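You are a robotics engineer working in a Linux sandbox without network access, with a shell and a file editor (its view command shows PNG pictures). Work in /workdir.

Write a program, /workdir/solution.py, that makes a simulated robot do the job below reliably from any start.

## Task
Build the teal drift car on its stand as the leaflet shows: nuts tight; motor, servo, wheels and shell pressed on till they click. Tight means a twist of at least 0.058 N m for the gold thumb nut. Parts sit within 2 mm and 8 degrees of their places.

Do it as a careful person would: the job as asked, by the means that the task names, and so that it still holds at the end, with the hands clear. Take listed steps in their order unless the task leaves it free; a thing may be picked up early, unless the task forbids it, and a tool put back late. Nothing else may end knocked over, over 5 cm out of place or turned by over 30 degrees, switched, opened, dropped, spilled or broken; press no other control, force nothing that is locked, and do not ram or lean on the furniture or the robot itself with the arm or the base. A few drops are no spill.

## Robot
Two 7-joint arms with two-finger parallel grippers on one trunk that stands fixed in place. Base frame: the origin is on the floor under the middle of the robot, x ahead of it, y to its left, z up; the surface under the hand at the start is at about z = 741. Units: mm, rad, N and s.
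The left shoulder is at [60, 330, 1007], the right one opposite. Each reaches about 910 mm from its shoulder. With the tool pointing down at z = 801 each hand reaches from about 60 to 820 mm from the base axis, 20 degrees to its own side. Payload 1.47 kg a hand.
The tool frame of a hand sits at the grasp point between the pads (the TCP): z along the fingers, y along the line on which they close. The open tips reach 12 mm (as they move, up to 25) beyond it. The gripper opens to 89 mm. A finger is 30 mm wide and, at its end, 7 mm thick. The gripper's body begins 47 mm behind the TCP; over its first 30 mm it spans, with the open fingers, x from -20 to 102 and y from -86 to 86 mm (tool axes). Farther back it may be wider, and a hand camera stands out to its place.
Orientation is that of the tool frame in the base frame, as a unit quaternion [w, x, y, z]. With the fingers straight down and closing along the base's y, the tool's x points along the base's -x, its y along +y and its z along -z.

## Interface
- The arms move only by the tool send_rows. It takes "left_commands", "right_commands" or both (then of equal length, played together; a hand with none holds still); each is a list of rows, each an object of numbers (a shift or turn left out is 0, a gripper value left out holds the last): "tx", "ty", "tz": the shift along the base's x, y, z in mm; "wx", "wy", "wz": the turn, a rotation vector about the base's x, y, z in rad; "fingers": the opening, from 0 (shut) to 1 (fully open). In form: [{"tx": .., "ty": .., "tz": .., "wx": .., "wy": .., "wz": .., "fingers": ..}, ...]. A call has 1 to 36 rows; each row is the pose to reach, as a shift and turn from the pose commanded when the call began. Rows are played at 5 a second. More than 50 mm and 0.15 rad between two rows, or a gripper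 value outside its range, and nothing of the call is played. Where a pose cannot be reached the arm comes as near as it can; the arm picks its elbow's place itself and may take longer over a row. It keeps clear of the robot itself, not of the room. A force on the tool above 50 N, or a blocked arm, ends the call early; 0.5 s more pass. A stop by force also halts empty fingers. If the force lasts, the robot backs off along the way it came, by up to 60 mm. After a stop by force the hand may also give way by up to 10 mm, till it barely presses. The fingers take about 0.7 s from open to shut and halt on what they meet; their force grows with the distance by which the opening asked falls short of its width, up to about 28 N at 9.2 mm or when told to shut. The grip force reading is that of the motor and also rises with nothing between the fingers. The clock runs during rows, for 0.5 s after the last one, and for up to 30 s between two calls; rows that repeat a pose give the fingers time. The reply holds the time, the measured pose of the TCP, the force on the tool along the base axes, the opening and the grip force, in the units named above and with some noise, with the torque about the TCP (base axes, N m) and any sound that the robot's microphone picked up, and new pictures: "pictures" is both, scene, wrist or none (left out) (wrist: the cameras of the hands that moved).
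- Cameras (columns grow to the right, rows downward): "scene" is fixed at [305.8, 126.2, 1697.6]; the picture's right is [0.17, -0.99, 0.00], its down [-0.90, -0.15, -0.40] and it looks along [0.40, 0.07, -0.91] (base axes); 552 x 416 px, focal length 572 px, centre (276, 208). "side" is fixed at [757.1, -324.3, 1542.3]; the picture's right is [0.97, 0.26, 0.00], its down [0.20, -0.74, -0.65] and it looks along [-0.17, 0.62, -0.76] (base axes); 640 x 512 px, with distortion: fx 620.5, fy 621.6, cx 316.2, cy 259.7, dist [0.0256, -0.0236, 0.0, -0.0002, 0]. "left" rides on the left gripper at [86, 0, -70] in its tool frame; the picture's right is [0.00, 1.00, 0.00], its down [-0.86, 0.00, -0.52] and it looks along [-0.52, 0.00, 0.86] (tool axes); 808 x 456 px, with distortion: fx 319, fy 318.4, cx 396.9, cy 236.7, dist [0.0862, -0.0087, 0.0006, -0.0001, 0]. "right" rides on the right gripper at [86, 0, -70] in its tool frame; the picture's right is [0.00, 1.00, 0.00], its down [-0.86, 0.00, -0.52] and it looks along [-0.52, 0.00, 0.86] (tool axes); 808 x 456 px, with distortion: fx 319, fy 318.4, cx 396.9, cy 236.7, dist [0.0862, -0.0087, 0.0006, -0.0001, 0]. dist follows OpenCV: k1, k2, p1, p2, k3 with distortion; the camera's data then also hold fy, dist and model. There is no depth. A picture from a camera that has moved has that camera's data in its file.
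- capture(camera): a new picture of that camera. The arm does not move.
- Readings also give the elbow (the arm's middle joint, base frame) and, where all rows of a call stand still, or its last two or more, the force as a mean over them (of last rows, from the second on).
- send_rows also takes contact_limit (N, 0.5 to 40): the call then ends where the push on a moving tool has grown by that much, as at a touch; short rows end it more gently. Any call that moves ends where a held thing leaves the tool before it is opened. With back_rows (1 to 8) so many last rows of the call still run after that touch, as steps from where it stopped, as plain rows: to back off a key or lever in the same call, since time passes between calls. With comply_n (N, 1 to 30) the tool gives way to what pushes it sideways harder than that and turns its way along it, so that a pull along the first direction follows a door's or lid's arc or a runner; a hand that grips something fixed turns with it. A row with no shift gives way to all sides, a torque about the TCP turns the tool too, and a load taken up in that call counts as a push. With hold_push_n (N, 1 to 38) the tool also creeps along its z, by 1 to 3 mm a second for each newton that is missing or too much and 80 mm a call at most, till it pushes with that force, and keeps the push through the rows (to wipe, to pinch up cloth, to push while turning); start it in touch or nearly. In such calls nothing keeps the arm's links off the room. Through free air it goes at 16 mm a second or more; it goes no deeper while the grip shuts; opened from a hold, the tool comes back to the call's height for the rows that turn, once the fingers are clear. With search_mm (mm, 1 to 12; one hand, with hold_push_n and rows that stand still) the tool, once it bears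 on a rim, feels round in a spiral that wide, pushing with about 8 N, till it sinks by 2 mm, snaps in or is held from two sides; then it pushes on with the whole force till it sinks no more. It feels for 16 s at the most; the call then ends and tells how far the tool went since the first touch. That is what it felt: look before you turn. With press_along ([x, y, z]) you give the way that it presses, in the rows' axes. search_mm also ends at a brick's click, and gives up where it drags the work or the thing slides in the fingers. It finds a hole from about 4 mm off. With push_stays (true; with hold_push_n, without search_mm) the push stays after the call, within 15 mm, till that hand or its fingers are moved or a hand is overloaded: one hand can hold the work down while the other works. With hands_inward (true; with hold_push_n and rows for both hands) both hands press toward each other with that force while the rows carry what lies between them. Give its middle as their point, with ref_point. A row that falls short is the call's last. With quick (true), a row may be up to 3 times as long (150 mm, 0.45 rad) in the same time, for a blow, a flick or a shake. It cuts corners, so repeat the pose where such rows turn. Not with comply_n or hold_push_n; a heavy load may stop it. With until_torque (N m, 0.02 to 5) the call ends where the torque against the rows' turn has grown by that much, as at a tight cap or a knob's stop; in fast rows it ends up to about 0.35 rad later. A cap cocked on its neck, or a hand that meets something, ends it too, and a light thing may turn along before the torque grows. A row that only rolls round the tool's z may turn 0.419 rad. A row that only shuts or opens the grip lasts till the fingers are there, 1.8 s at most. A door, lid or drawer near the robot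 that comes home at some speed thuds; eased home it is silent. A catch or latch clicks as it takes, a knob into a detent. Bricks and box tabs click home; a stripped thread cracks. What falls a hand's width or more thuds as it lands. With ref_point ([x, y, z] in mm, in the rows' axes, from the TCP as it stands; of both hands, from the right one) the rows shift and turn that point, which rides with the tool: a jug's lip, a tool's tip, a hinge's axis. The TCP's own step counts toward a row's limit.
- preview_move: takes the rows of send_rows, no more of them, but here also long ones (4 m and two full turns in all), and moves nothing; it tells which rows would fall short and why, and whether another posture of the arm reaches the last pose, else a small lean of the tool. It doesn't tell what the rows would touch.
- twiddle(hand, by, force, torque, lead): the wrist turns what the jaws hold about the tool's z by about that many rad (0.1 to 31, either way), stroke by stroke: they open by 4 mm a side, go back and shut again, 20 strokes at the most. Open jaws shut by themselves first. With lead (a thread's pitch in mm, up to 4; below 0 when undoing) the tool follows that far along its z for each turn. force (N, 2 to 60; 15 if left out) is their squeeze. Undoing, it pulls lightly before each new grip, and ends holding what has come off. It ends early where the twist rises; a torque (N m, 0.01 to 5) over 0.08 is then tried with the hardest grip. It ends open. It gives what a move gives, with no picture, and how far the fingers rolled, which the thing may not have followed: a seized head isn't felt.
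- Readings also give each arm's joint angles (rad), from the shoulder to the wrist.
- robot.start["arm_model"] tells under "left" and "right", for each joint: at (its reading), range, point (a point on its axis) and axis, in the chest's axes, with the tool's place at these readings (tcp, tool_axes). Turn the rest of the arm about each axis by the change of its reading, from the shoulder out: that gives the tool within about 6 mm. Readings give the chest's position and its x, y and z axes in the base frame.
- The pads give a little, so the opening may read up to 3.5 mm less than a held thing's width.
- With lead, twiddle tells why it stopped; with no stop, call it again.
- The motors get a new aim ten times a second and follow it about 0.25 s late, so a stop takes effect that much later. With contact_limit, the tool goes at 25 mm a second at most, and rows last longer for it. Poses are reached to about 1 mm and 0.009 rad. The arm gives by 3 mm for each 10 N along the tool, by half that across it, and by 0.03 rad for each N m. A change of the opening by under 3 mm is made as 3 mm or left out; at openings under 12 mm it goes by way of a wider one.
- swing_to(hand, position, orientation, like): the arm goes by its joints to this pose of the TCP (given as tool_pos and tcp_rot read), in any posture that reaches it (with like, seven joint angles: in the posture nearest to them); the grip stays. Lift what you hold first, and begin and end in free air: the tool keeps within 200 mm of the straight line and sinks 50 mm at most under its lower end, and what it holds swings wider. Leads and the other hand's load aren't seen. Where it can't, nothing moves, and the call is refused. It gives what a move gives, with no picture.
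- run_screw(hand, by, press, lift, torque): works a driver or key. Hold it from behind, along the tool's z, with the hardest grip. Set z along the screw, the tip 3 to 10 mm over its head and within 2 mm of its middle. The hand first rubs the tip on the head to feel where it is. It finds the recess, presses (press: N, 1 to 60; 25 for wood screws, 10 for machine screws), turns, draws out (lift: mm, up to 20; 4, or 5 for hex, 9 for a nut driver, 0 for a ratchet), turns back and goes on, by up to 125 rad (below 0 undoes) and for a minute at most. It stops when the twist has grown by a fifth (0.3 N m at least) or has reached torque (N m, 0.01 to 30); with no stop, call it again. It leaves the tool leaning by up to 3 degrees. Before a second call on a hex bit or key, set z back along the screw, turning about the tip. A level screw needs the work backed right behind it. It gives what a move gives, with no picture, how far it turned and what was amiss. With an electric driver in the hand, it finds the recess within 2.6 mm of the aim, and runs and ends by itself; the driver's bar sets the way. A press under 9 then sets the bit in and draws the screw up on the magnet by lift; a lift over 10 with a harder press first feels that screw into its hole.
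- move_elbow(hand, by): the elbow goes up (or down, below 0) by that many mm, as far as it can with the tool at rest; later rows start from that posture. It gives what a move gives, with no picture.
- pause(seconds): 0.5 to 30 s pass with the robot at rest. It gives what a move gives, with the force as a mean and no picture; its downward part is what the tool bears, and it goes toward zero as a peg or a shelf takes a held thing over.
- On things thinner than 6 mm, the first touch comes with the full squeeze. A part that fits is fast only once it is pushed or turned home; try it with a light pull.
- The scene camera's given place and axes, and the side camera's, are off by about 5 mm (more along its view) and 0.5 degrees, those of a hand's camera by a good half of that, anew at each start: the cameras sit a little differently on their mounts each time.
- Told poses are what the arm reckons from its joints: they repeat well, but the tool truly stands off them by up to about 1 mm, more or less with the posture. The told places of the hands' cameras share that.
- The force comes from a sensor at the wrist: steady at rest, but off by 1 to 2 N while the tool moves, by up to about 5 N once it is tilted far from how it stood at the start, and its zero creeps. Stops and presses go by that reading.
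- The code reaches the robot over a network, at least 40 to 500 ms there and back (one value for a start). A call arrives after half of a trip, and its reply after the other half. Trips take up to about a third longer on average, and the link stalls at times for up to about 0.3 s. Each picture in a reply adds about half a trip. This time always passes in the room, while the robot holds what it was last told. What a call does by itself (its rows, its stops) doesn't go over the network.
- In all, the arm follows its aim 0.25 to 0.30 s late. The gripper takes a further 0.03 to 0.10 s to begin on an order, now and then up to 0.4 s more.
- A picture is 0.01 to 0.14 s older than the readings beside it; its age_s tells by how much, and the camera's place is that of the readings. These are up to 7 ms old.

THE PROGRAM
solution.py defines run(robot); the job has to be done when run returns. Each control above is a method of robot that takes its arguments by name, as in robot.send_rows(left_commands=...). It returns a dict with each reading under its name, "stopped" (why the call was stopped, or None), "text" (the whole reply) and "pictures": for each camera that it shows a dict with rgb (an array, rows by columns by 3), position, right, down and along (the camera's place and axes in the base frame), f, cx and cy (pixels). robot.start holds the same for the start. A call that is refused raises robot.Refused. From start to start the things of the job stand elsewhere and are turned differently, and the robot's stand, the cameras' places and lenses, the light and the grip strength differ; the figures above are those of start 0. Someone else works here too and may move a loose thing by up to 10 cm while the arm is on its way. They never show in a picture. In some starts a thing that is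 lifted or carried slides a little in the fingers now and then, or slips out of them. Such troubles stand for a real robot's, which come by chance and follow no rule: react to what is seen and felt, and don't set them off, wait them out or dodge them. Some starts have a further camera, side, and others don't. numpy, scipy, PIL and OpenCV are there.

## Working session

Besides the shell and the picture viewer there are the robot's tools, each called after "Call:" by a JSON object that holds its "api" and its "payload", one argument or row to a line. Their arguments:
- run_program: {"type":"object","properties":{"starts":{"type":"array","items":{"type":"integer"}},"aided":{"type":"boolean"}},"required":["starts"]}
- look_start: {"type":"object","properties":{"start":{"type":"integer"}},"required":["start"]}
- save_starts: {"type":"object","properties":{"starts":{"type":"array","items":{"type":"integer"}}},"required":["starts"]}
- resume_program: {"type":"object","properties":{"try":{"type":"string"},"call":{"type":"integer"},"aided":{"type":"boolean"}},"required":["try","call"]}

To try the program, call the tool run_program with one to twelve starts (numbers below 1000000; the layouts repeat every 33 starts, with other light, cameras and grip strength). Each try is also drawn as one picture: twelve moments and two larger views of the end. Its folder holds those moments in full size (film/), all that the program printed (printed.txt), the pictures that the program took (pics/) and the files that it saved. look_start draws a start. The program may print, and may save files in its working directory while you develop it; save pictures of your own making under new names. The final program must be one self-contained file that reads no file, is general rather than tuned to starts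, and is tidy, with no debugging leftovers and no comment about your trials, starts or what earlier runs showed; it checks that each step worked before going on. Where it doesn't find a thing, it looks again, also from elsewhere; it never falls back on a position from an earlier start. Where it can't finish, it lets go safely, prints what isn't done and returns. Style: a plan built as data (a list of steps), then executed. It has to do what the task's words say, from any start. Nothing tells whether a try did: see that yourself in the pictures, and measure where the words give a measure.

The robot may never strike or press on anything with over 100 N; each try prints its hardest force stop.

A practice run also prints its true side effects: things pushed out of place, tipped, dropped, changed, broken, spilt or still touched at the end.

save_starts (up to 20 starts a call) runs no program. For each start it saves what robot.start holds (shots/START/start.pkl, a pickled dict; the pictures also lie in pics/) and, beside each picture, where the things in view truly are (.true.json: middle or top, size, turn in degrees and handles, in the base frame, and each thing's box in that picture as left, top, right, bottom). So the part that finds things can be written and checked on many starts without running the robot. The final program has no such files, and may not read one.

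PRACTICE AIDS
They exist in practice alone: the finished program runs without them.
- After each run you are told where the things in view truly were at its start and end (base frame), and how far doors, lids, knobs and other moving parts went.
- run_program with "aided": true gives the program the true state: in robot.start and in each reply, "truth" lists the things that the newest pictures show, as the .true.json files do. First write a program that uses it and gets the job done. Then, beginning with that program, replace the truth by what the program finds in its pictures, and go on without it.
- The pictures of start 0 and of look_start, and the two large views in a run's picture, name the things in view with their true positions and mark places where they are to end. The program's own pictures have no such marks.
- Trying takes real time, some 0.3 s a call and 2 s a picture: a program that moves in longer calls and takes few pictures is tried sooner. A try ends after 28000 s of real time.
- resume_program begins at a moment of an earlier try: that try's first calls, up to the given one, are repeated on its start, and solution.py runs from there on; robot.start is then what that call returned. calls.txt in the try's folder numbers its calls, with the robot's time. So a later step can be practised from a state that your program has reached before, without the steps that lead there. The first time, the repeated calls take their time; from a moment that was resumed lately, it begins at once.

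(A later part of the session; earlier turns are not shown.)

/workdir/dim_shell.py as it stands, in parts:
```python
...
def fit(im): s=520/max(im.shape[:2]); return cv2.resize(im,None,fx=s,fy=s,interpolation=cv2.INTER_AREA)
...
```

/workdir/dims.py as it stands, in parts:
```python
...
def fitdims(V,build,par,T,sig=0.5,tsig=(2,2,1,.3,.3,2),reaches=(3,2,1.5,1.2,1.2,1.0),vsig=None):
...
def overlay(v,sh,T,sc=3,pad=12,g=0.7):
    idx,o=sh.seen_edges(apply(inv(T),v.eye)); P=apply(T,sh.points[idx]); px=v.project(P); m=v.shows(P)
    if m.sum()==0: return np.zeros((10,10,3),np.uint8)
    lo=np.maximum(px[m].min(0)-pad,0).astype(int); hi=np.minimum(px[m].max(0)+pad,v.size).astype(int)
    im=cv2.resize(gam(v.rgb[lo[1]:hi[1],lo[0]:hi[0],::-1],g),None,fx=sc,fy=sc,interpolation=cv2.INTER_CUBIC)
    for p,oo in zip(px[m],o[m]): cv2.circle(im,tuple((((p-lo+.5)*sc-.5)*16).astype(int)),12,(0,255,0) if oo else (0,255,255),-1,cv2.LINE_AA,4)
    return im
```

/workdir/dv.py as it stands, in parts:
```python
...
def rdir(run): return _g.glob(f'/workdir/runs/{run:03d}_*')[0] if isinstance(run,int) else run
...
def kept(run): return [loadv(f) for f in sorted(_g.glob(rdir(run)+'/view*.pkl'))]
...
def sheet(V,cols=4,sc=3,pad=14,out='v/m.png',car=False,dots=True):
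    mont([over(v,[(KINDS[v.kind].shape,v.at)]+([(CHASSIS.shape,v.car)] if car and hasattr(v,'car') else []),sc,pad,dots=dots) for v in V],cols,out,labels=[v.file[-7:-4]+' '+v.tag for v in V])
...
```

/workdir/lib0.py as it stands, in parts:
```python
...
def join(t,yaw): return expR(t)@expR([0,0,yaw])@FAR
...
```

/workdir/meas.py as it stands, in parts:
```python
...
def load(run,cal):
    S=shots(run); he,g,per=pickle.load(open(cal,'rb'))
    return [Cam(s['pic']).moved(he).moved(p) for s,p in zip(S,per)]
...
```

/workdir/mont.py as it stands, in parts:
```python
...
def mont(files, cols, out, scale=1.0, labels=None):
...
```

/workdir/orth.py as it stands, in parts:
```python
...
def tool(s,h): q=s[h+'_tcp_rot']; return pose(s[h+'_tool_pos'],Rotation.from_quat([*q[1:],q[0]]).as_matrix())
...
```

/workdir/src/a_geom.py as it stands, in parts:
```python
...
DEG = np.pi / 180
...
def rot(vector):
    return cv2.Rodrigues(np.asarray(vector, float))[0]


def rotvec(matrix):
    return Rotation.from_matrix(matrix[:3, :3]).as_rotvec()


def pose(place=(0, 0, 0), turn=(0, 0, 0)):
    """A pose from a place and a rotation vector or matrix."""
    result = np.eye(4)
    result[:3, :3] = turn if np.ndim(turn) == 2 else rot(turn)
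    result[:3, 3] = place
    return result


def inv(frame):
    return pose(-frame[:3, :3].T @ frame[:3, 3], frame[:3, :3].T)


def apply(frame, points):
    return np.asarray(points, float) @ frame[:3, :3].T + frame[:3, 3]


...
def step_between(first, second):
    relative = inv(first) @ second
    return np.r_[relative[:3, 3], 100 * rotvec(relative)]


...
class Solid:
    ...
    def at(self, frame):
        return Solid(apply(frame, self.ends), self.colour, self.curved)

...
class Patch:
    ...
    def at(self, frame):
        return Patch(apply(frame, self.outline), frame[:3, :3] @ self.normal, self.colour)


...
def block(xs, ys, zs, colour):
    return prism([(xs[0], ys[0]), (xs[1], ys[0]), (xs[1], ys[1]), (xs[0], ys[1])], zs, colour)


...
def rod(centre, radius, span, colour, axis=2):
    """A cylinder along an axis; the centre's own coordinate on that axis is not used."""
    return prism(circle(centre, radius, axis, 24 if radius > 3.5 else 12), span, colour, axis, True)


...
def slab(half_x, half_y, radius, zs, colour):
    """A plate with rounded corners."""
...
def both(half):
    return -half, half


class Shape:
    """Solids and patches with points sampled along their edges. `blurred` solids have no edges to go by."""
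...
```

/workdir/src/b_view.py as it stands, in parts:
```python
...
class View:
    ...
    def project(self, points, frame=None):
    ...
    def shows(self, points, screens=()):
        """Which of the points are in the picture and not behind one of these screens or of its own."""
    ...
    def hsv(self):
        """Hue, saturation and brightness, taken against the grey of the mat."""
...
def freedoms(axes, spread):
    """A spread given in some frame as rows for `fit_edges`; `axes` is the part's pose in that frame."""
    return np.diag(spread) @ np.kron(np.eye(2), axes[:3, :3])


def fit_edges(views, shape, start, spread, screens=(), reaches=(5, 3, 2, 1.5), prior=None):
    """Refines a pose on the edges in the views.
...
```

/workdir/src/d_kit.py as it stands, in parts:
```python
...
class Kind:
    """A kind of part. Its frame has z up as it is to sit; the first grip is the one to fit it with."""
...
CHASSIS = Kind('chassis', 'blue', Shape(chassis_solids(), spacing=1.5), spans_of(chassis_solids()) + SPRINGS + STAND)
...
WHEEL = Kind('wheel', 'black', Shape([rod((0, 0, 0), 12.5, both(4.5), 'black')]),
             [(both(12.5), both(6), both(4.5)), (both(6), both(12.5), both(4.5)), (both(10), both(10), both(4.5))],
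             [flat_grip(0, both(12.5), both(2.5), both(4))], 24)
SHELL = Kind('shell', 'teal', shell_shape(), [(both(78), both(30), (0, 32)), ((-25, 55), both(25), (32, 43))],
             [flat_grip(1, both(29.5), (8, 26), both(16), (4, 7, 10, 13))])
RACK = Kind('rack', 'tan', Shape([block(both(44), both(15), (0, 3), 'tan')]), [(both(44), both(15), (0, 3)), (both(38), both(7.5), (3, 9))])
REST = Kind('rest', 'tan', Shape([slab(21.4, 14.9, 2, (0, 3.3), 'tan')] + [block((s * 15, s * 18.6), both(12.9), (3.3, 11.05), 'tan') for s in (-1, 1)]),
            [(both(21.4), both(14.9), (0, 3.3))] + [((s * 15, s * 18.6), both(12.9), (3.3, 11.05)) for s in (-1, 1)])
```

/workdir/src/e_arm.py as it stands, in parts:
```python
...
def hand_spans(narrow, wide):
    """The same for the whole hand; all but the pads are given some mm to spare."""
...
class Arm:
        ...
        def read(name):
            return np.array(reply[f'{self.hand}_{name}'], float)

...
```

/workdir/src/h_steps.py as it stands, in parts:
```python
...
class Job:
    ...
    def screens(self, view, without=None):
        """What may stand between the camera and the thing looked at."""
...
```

View /workdir/v/m.png

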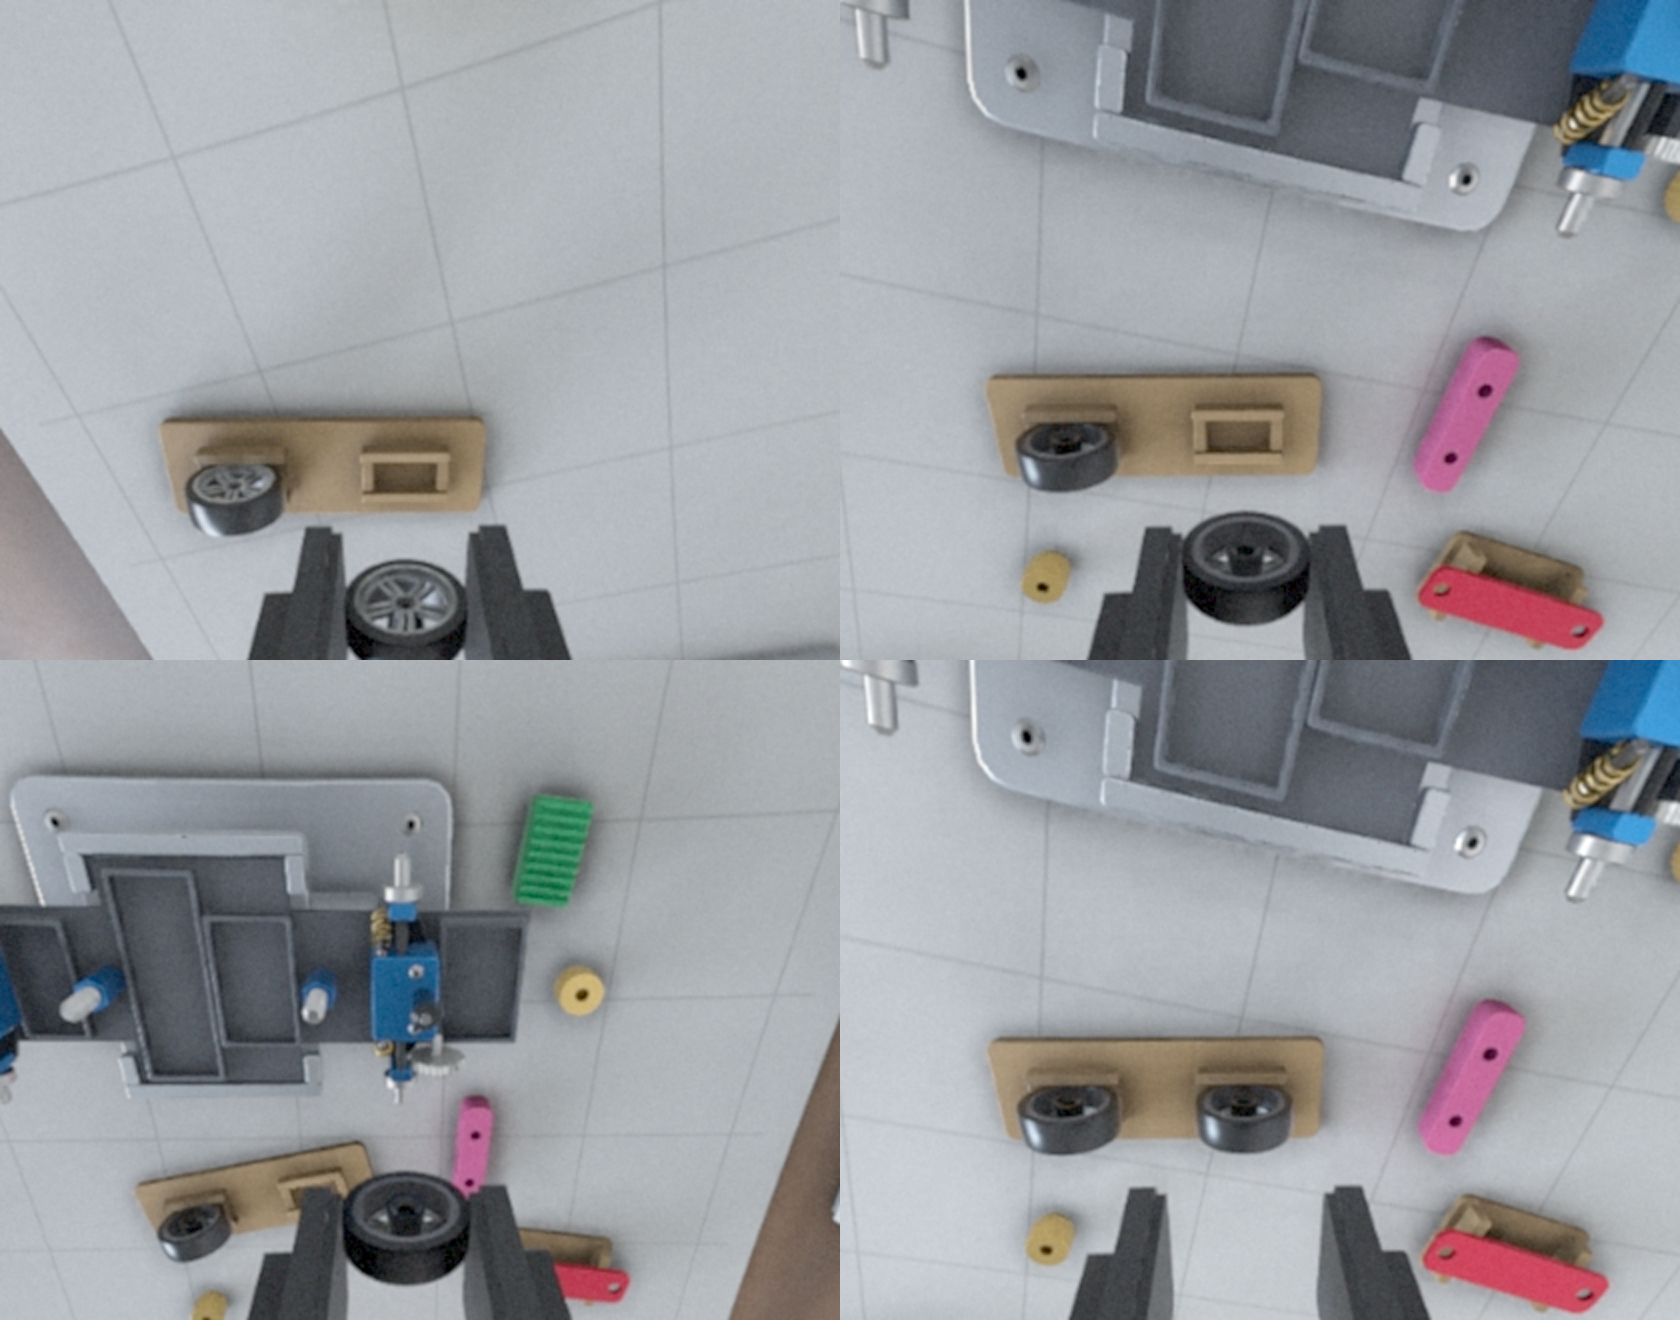

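```bash
cd /workdir && cat > t.py <<'E'
exec(open('dims.py').read())
V=kept(16)
def fingers(v,w): v.screens=[(Shape([block(*s,'black') for s in hand_spans(w,w)[:10]],spacing=50),v.tool)]
for k,v in enumerate(V): fingers(v,37 if v.tag in('hover','near') else 25)
def rack(hx=44,hy=15,h=3,cx=22,wx=11,wy=7.5,t=2.5,top=9,ex=2.5,etop=9):
    S=[slab(hx,hy,3,(0,h),'tan')]
    for c in (-cx,cx):
        for s in (-1,1):
            S+=[block((c-wx,c+wx),sorted((s*(wy-t),s*wy)),(h,top),'tan'),block(sorted((c+s*(wx-ex),c+s*wx)),both(wy-t),(h,etop),'tan')]
    return Shape(S)
T=pose((647.5,24.8,742.27),Z*12*DEG)
W=[pose((x,y,758.5),rot(Z*-168*DEG)@rot(-X*np.pi/2)) for x,y in ((626,20),(669,29.5))]
vs=[V[k] for k in (8,9,11,12,4)]
for v in vs: v.screens.append((WHEEL.shape,W[0]))
for v in (V[8],V[9],V[4]): v.screens.append((WHEEL.shape,W[1]))
for v in (V[11],V[12],V[4]): v.screens.append((WHEEL.shape,v.at))
for v in (V[12],V[4]): v.screens.append((CHASSIS.shape,v.car))
sh,T=fitdims(vs,rack,dict(hx=44,hy=15,h=3,cx=22,wx=11,wy=7.5,t=2.5,top=9,ex=2.5,etop=8.9),T,sig=1,tsig=(2,2,.1,.2,.2,2))
mont([overlay(v,sh,T,5) for v in vs[:4]],2,'v/m.png')
for v in vs: v.screens=v.screens[:1]+[(sh,T)]+[s for s in v.screens[2:] if s[1] is not W[1]]
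def wheel(r=12.4,w=4.5,r2=11.7,w2=3.8):
    return Shape([rod((0,0,0),r,both(w2),'black'),rod((0,0,0),r2,(w2,w),'black'),rod((0,0,0),r2,(-w,-w2),'black')])
def wheel1(r=12.4,w=4.5): return Shape([rod((0,0,0),r,both(w),'black')])
sh2,T2=fitdims(vs,wheel1,dict(r=12.4,w=4.4),W[0],tsig=(2,2,2,1,1,0.01))
print(inv(T)@T2)
mont([overlay(v,sh2,T2,6) for v in vs],3,'v/m2.png')
E
python3 t.py
```

```text
pose [647.66  24.28 742.23] [ 0.01 -0.02 11.91] mad 0.116
hx=43.79, hy=14.86, h=3.55, cx=22.12, wx=11.40, wy=7.93, t=2.98, top=8.59, ex=2.60?, etop=8.57?
pose [626.14  19.02 757.6 ] [ -12.04  121.22 -121.4 ] mad 0.197
r=12.18, w=4.23
[[ -1.    -0.    -0.01 -22.14]
 [  0.01  -0.    -1.    -0.71]
 [  0.    -1.     0.    15.38]
 [  0.     0.     0.     1.  ]]
```

View /workdir/v/m.png

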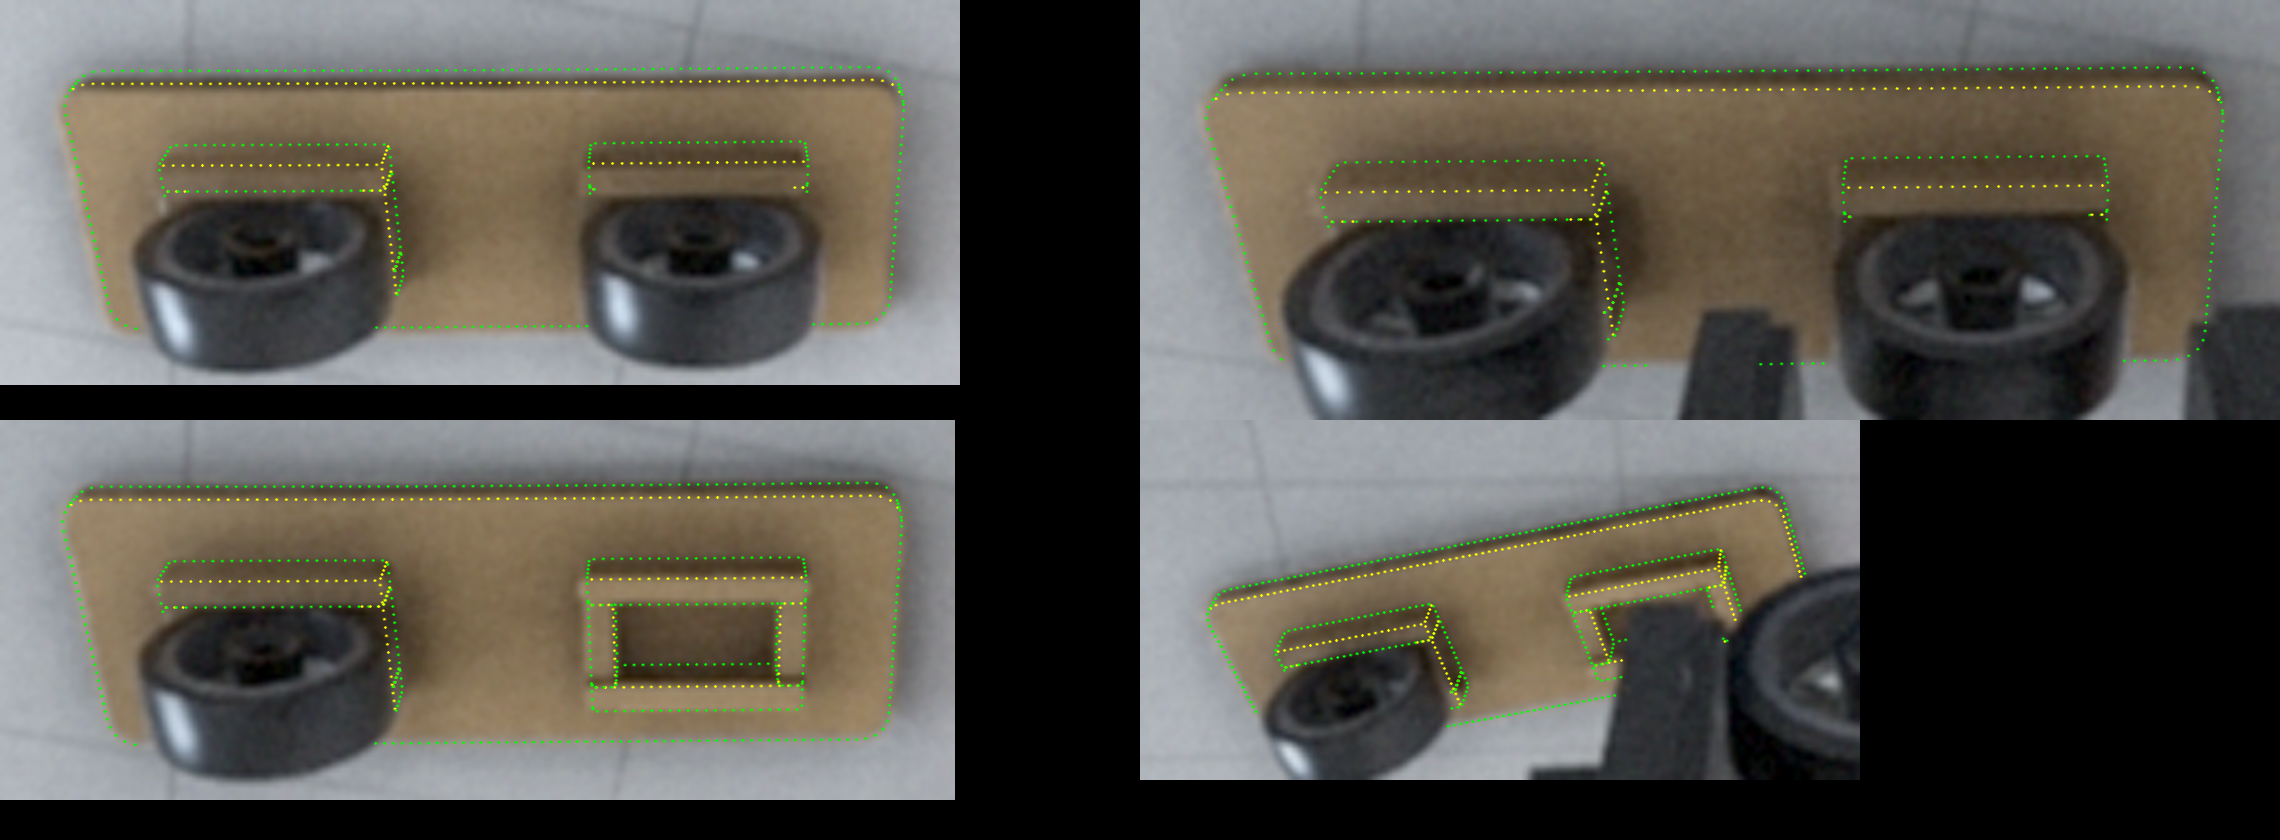

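```bash
cd /workdir && python3 - <<'E'
s=open('src/d_kit.py').read()
i=s.index("RACK = Kind(")
s=s[:i]+'''RACK = Kind('rack', 'tan',
            Shape([slab(43.85, 14.9, 3, (0, 3.6), 'tan')]
                  + [block(x + np.array(xs), ys, (3.6, 8.6), 'tan') for x in both(22.1) for s in (-1, 1)
                     for xs, ys in ((both(11.4), (s * 5, s * 7.9)), ((s * 8.8, s * 11.4), both(5)))], spacing=1.5),
            [(both(44), both(15), (0, 4)), (both(33.5), both(8), (4, 9))])
REST = Kind('rest', 'tan',
            Shape([slab(21.4, 14.9, 2, (0, 3.3), 'tan')]
                  + [block((s * 15, s * 18.6), both(12.9), (3.3, 11.05), 'tan') for s in (-1, 1)]),
            [(both(21.4), both(14.9), (0, 3.3))] + [((s * 15, s * 18.6), both(12.9), (3.3, 11.05)) for s in (-1, 1)])
'''
open('src/d_kit.py','w').write(s)
E
cat > t.py <<'E'
exec(open('dims.py').read())
V=kept(16)
def fingers(v,w): v.screens=[(Shape([block(*s,'black') for s in hand_spans(w,w)[:10]],spacing=50),v.tool)]
for k,v in enumerate(V): fingers(v,37 if v.tag in('hover','near') else 25)
def wheel1(r=12.4,w=4.5): return Shape([rod((0,0,0),r,both(w),'black')])
for ks,T,side in (((0,1,3),pose((569.8,271,742.27),Z*-14*DEG),1),((8,9,11),pose((647.5,24.8,742.27),Z*12*DEG),-1)):
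    vs=[V[k] for k in ks]
    W=lambda T:[T@pose((x,0,16.45),-side*X*np.pi/2) for x in (-22.1,22.1)]
    T,share=fit_edges(vs,RACK.shape,T,(2,2,.1,.2,.2,2),[(WHEEL.shape,w) for w in W(T)]); print(T[:3,3],share)
    for v in vs: print('  single',step_between(T,fit_edges([v],RACK.shape,T,(2,2,.1,.2,.2,2),[(WHEEL.shape,w) for w in W(T)])[0]))
    for v in vs: v.screens.append((RACK.shape,T))
    for w,vv in zip(W(T),(vs,vs[:2])):
        sh2,T2=fitdims(vv,wheel1,dict(r=12.4,w=4.4),w,tsig=(.3,.01,.01,1,1,0.01),vsig=0.05)
        sh2,T2=fitdims(vv,wheel1,dict(r=12.4,w=4.4),w,tsig=(.3,.01,1,1,1,0.01),vsig=0.05); print('   ',step_between(w,T2))
    # in hand
    before=W(T)[1]; vg=V[ks[0]+2]; held=inv(vg.tool)@before; print('before in tool',held[:3,3])
    for r,w_ in ((12.5,4.5),(12.3,4.3),(12.2,4.2)):
      for k in (2,3,4,5):
        v=V[ks[0]+k]; v.screens=v.screens[:1]
        f,share=fit_edges([v],wheel1(r,w_),v.tool@held,freedoms(held,(0.2,.4,2,1,2,1))); print('   ',r,v.tag,(inv(v.tool)@f)[:3,3],round(share,2))
V2=[v for v in V if v.kind=='shell']
sheet(V2,3,2,20)
E
python3 t.py
```

```text
[569.74 270.99 742.22] 0.5823170731707317
  single [ 0.07 -0.17 -0.02  0.02 -0.01  0.01]
  single [-0.1   0.01 -0.01  0.02  0.01 -0.13]
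  single [ 1.73  0.06 -0.03  0.02 -0.01 -0.03]
pose [548.88 276.35 758.66] [-89.34  11.5  -11.55] mad 0.294
r=12.26, w=4.14
pose [548.81 276.3  758.66] [-89.39  11.6  -11.63] mad 0.323
r=12.22, w=4.14
    [ 0.52  0.   -0.07  0.06  0.65  0.  ]
pose [591.49 265.39 758.67] [-89.25  11.41 -11.47] mad 0.222
r=12.09, w=4.32
pose [591.53 265.48 758.67] [-89.23  11.41 -11.48] mad 0.184
r=12.08, w=4.37
    [0.38 0.   0.1  0.37 0.28 0.  ]
before in tool [-3.88 -0.83 20.8 ]
    12.5 gripped [-3.86 -0.1  20.31] 0.77
    12.5 lifted [-3.96 -0.34 19.98] 0.81
    12.5 seat [-3.89 -0.16 19.63] 0.69
    12.5 seat [-3.91 -0.25 19.02] 0.82
    12.3 gripped [-3.88  0.04 19.98] 0.85
    12.3 lifted [-3.94 -0.03 19.87] 1.0
    12.3 seat [-3.95 -0.02 19.29] 1.0
    12.3 seat [-3.89  0.05 19.18] 0.89
    12.2 gripped [-3.87 -0.   19.73] 0.79
    12.2 lifted [-3.86  0.04 19.77] 1.0
    12.2 seat [-3.88  0.03 19.19] 0.97
    12.2 seat [-3.85  0.02 19.29] 0.91
[647.59  24.52 742.24] 0.46396396396396394
  single [-0.34 -0.99 -0.01  0.03 -0.   -0.23]
  single [-0.01  0.   -0.02  0.   -0.01 -0.07]
  single [ 0.3  -0.03 -0.04  0.03 -0.03  0.05]
pose [626.45  20.04 758.69] [89.53  9.02  9.06] mad 0.262
r=12.13, w=4.21
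pose [626.45  20.05 758.69] [89.56  9.02  9.05] mad 0.261
r=12.14, w=4.21
    [ 0.5  -0.   -0.01 -0.21 -0.78 -0.  ]
pose [669.4   29.14 758.69] [89.74  9.05  9.05] mad 0.248
r=12.10, w=4.19
pose [669.43  29.03 758.69] [89.52  9.14  9.18] mad 0.281
r=12.05, w=4.16
    [ 0.21 -0.    0.11 -0.26 -0.5  -0.  ]
before in tool [ 7.73 -0.77 21.51]
    12.5 gripped [ 7.76  0.05 21.81] 0.72
    12.5 lifted [ 7.65 -0.24 21.34] 0.8
    12.5 seat [ 7.65 -0.08 21.4 ] 0.86
    12.5 seat [ 7.66 -0.12 21.43] 0.69
    12.3 gripped [ 7.72  0.11 21.32] 0.79
    12.3 lifted [ 7.65  0.09 21.27] 1.0
    12.3 seat [ 7.67  0.13 21.28] 1.0
    12.3 seat [ 7.66  0.11 21.27] 0.89
    12.2 gripped [ 7.74  0.11 21.08] 0.83
    12.2 lifted [ 7.74  0.09 21.15] 1.0
    12.2 seat [ 7.75  0.08 21.16] 0.97
    12.2 seat [ 7.77  0.1  21.11] 0.91
```

View /workdir/v/m.png

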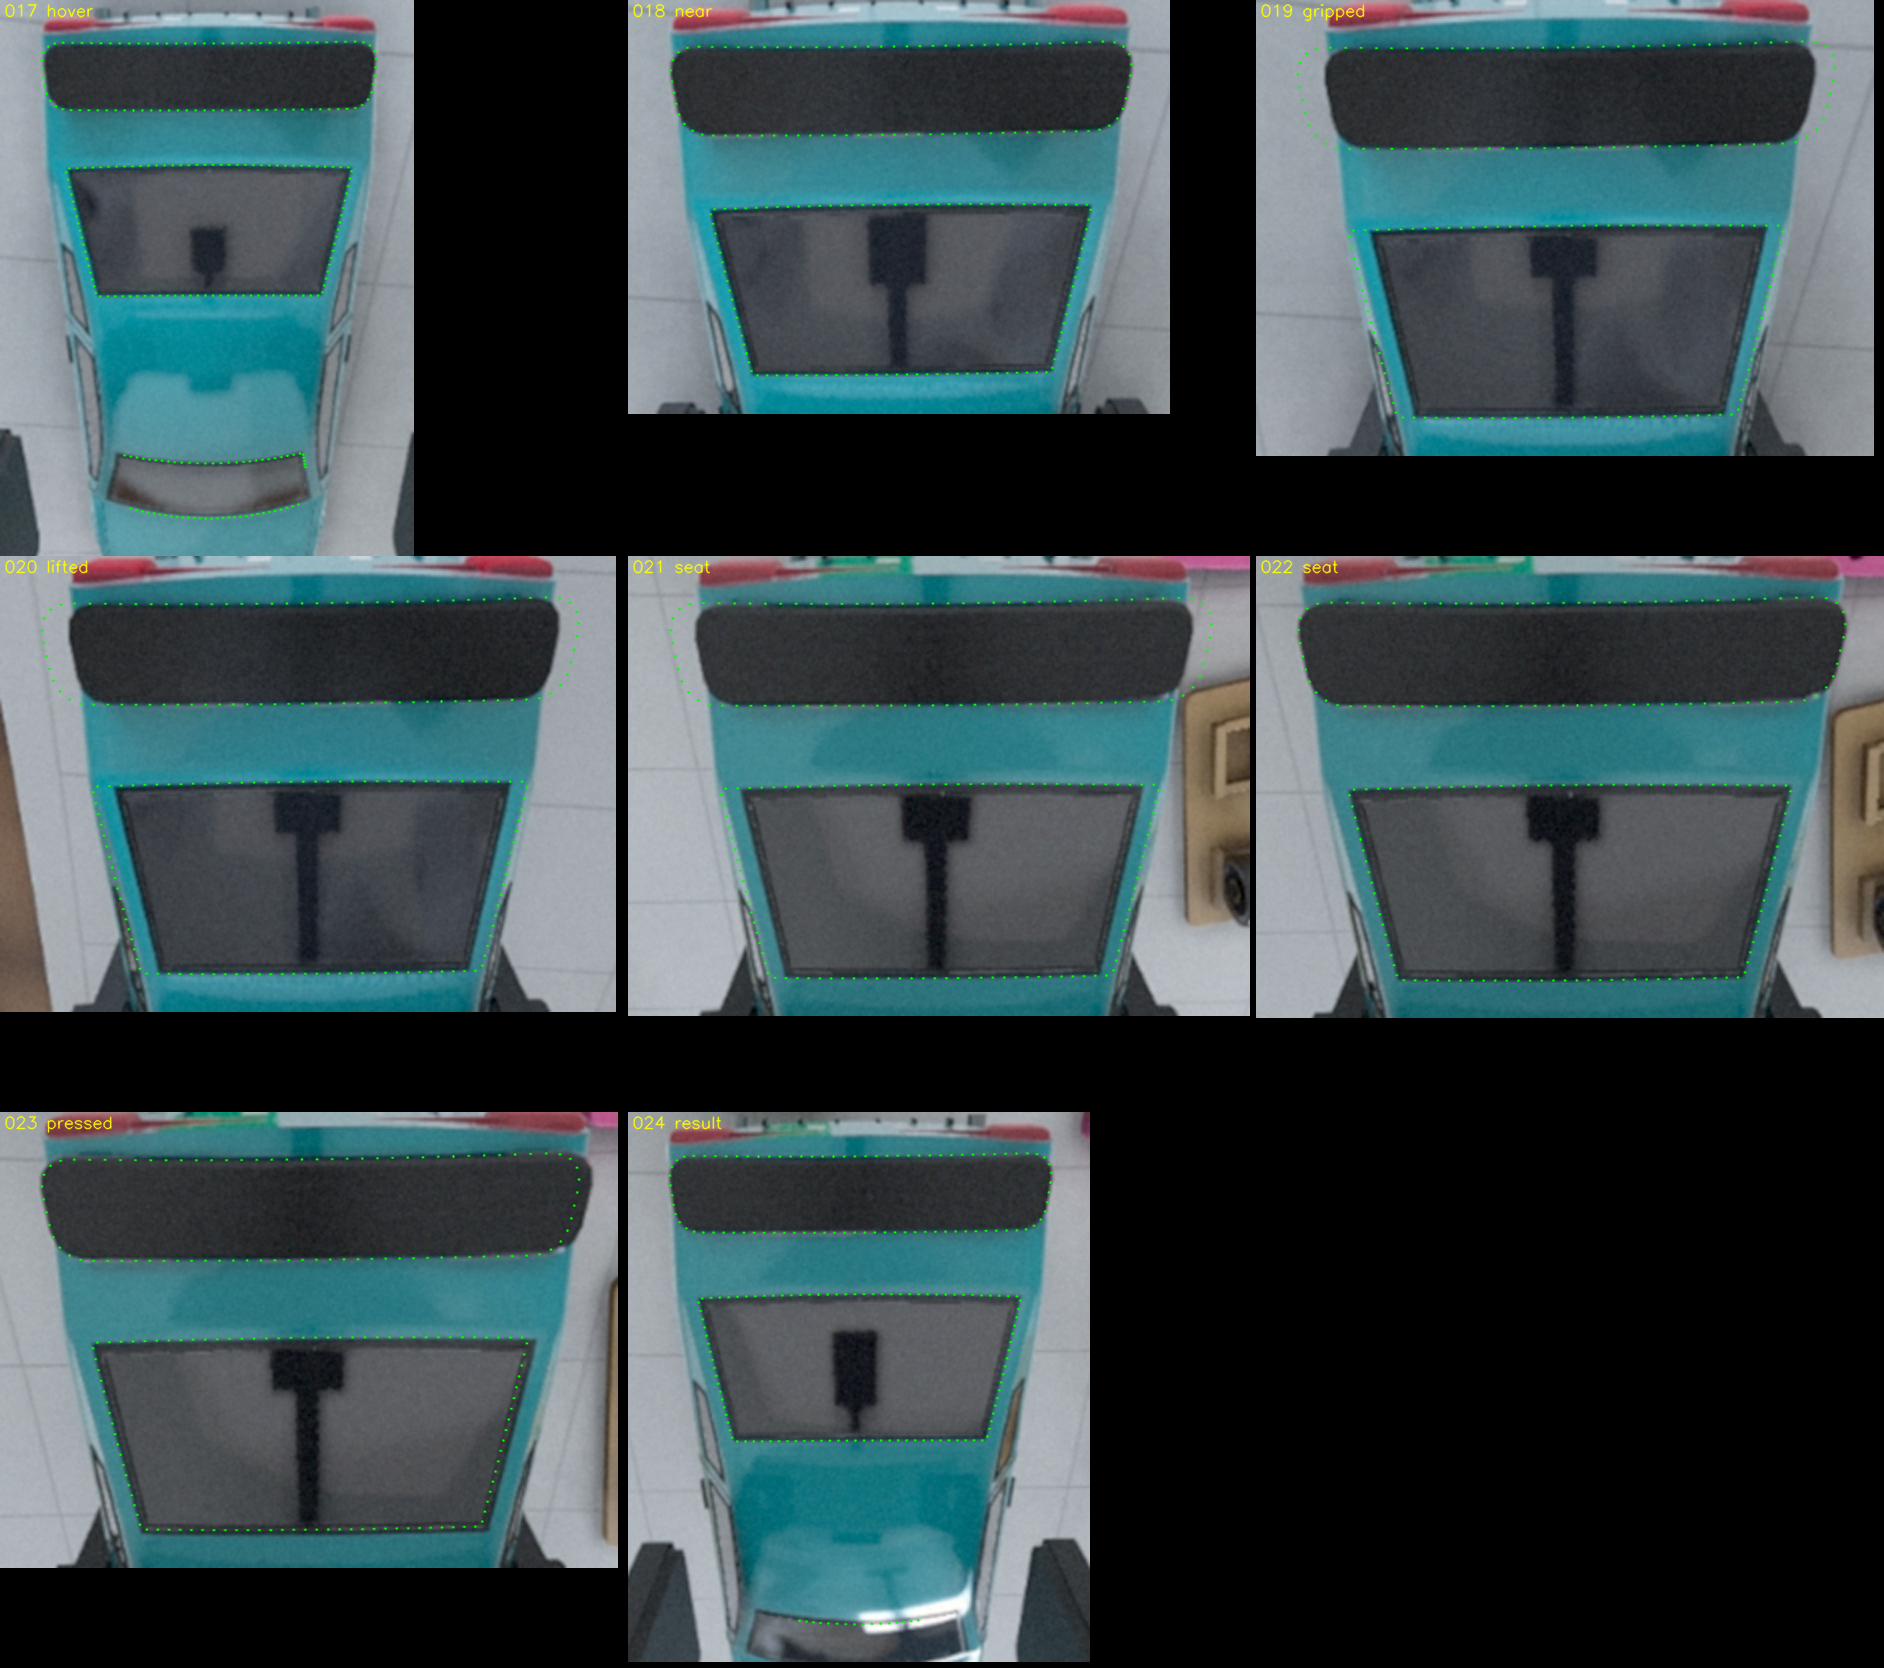

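```bash
cd /workdir
cat > t.py <<'E'
exec(open('dims.py').read())
for run in (14,16):
  for v in kept(run)[:14]:
    car=getattr(v,'car',None)
    if car is None: car=pickle.load(open(_g.glob(rdir(run)+'/state_survey.pkl')[0],'rb'))['car']
    P=apply(car,[(-41,0,14.9),(-50,6,14.9),(42,0,14.9),(41,-5,14.9),(12,19,1.9),(-60,0,1.9),(35,9,1.9),(45,30,-49),(0,70,-55)])
    m=v.shows(P); px=v.project(P).round().astype(int)
    h,s,val=v.hsv()
    if m[:4].any(): print(run,v.tag,' | '.join('%3.0f %.2f %.2f'%(h[y,x],s[y,x],val[y,x]) if k else '      -      ' for (x,y),k in zip(px,m)))
V=[v for v in kept(16) if v.kind=='shell'][:2]
for v in V: print(step_between(v.at,fit_edges([v],SHELL.shape,v.at,(3,3,3,1,1,3))[0]), v.at[2,3])
f,s=fit_edges(V,SHELL.shape,V[1].at,(3,3,3,1,1,3)); print(f[:3,3],rotvec(f)/DEG,s)
E
python3 t.py; cat dim_shell.py | head -40
```

```text
14 survey 209 0.82 0.98 | 209 0.88 0.87 |       -       |       -       |       -       | 222 0.14 0.38 |       -       |       -       | 234 0.02 0.96
14 survey 237 0.04 0.22 | 223 0.04 0.14 | 209 0.87 0.84 | 209 0.88 0.85 | 221 0.10 0.34 | 152 0.03 0.17 | 222 0.16 0.23 | 221 0.05 0.54 | 229 0.03 0.94
14 survey 209 0.79 0.81 | 347 0.01 0.88 | 209 0.87 0.87 | 209 0.86 0.85 | 219 0.10 0.31 | 212 0.06 0.15 | 221 0.13 0.22 | 209 0.83 0.83 | 219 0.05 0.88
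14 survey 209 0.88 0.60 | 209 0.89 0.79 |       -       |       -       |       -       | 218 0.16 0.35 |       -       |       -       | 214 0.04 0.94
14 survey 210 0.92 0.56 | 210 0.86 0.94 | 209 0.86 0.94 | 209 0.85 1.04 | 216 0.14 0.30 | 221 0.18 0.41 | 219 0.19 0.22 | 272 0.01 0.77 | 212 0.02 0.97
14 survey 209 0.91 0.64 | 191 0.05 0.18 | 209 0.89 0.79 | 209 0.89 0.75 | 214 0.11 0.33 | 219 0.17 0.35 | 218 0.23 0.18 | 215 0.35 0.22 | 213 0.22 0.15
14 hover 208 0.87 0.86 | 209 0.87 0.87 |       -       |       -       | 220 0.09 0.34 | 218 0.10 0.28 |       -       | 221 0.09 0.36 | 213 0.02 0.91
14 near 209 0.86 0.92 | 208 0.88 0.92 |       -       |       -       |       -       | 213 0.09 0.27 |       -       | 218 0.23 0.22 | 209 0.36 0.13
14 gripped       -       | 209 0.84 0.93 |       -       |       -       |       -       | 205 0.09 0.28 |       -       |       -       |       -      
14 lifted 208 0.87 0.86 | 209 0.88 0.87 |       -       |       -       | 221 0.10 0.34 | 219 0.11 0.29 |       -       | 223 0.09 0.34 | 213 0.02 0.87
14 seat       -       |       -       |   6 0.29 0.49 | 212 0.82 0.67 | 216 0.11 0.29 |       -       | 296 0.18 0.48 | 194 0.10 0.16 | 219 0.03 0.96
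14 seat       -       |       -       | 227 0.07 0.50 | 210 0.90 0.71 | 220 0.11 0.33 |       -       | 210 0.90 0.61 | 195 0.09 0.17 | 215 0.03 0.97
14 pressed       -       |       -       | 241 0.04 0.49 | 210 0.89 0.71 | 212 0.11 0.28 |       -       | 210 0.91 0.60 | 206 0.15 0.18 | 216 0.03 0.97
14 result       -       |       -       | 211 0.75 0.48 | 210 0.89 0.76 | 219 0.14 0.31 |       -       | 210 0.83 0.68 | 233 0.02 0.60 | 199 0.10 0.17
16 seat 209 0.90 0.67 | 209 0.83 0.93 |  79 0.01 0.45 | 313 0.07 0.15 | 212 0.14 0.32 | 238 0.06 0.41 | 207 0.03 0.19 | 218 0.07 0.50 | 138 0.01 0.93
16 seat 210 0.83 0.68 | 211 0.78 0.95 | 209 0.85 0.74 | 209 0.81 0.77 | 203 0.05 0.17 | 216 0.15 0.48 | 214 0.19 0.21 | 217 0.09 0.50 | 240 0.02 0.95
16 pressed 210 0.82 0.71 | 210 0.76 1.00 | 209 0.85 0.72 | 209 0.85 0.75 | 224 0.13 0.26 | 212 0.61 0.95 | 237 0.09 0.15 | 221 0.10 0.47 | 151 0.00 0.95
16 result 210 0.88 0.69 | 208 0.83 0.96 | 208 0.90 0.73 | 208 0.90 0.75 | 206 0.15 0.31 | 218 0.07 0.52 | 215 0.18 0.24 | 213 0.09 0.49 | 137 0.01 0.94
16 hover       -       |       -       |       -       | 208 0.85 1.04 |       -       |       -       |       -       |       -       |       -      
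16 lifted       -       |       -       |       -       | 207 0.86 1.05 |       -       |       -       |       -       |       -       |       -      
16 seat 209 0.90 0.69 | 209 0.84 1.12 | 209 0.92 0.58 | 210 0.92 0.59 | 220 0.13 0.35 | 209 0.86 1.03 | 204 0.18 0.26 | 219 0.07 0.70 |       -      
16 seat 210 0.92 0.67 | 208 0.80 1.27 | 211 0.91 0.55 | 210 0.94 0.54 | 215 0.17 0.37 | 208 0.83 1.21 | 219 0.20 0.26 | 205 0.07 0.71 |       -      
[-0.16 -0.01 -0.63  0.09 -0.06 -0.08] 741.0559671827002
[ 0.04  0.02 -0.13  0.05 -0.16 -0.  ] 740.861403291681
[ 584.75 -143.5   740.47] [  -0.33   -0.12 -175.38] 0.9789915966386554
from dims import *
S=shots(8); m=pickle.load(open('cal8r.pkl','rb')); V=[View(s['pic'],m) for s in S]
def arc(a,m,b,n=6):
    t=np.linspace(-1,1,n+1)[:-1,None]; a,m,b=map(np.array,(a,m,b))
    return m+t*(b-a)/2+t*t*((a+b)/2-m)
def pane(front,side,rear,nose,tail):
    F=np.array([1,-1,1]); front,side,rear=map(np.array,(front,side,rear))
    o=np.vstack([arc(front*F,(nose[0],0,nose[1]),front),arc(front,side,rear),arc(rear,(tail[0],0,tail[1]),rear*F),arc(rear*F,side*F,front*F)])
    return Patch(o,unit(np.cross(rear-front,Y)),'glass')
P=dict(ax=-27.5,ay=25.5,az=28.4,by=22.5,bz=35.5,cx=-2.7,cy=20,cz=40.5,dx=-32,dz=29.5,ex=-4,ez=42,
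 fx=35.5,fy=20.8,fz=39.7,gy=23,gz=35.5,hx=55.7,hy=25,hz=31.3,ix=36.5,iz=41,jx=56.5,jz=32,wx=70,wl=4.8,ww=26.5,wz=32,wr=3,
 s0=-20.2,s0z=27.8,s1=21.3,s1z=30.1,sy=29,sty=23.6,stz=39.2,smy=24.2,smz=37.5)
def build(**p):
    g=type('P',(),p)
    pa=[pane((g.ax,g.ay,g.az),((g.ax+g.cx)/2,g.by,g.bz),(g.cx,g.cy,g.cz),(g.dx,g.dz),(g.ex,g.ez)),pane((g.fx,g.fy,g.fz),((g.fx+g.hx)/2,g.gy,g.gz),(g.hx,g.hy,g.hz),(g.ix,g.iz),(g.jx,g.jz))]
    pa.append(Patch(slab(g.wl,g.ww,g.wr,(0,g.wz),'black').ends[1]+[g.wx,0,0],Z,'black'))
    for s in (-1,1):
        pa.append(Patch(np.vstack([arc((g.s0,s*g.sy,g.s0z+1),(0,s*g.smy,g.smz),(g.s1,s*g.sty,g.stz)),[(g.s1,s*g.sty,g.stz),(g.s1,s*g.sy,g.s1z),(g.s0,s*g.sy,g.s0z)]]),unit(np.array([0,s,.3])),'glass'))
    return Shape([],pa,[block((-75,75),(-27,27),(0,22),'teal'),block((0,33),(-18,18),(22,39),'teal')])
T=pose((669,-159,742),Z*-65*DEG); idx=(3,4,5,6,7,8,9,10)
sh,T=fitdims([V[i] for i in idx],build,P,T,sig=1.2,tsig=(.05,1.5,.05,.02,.02,2),reaches=(5,4,3,2,1.5,1.2,1.0))
def fit(im): s=520/max(im.shape[:2]); return cv2.resize(im,None,fx=s,fy=s,interpolation=cv2.INTER_AREA)
mont([fit(overlay(V[i],sh,T,3,30)) for i in idx],3,'v/m.png')
```

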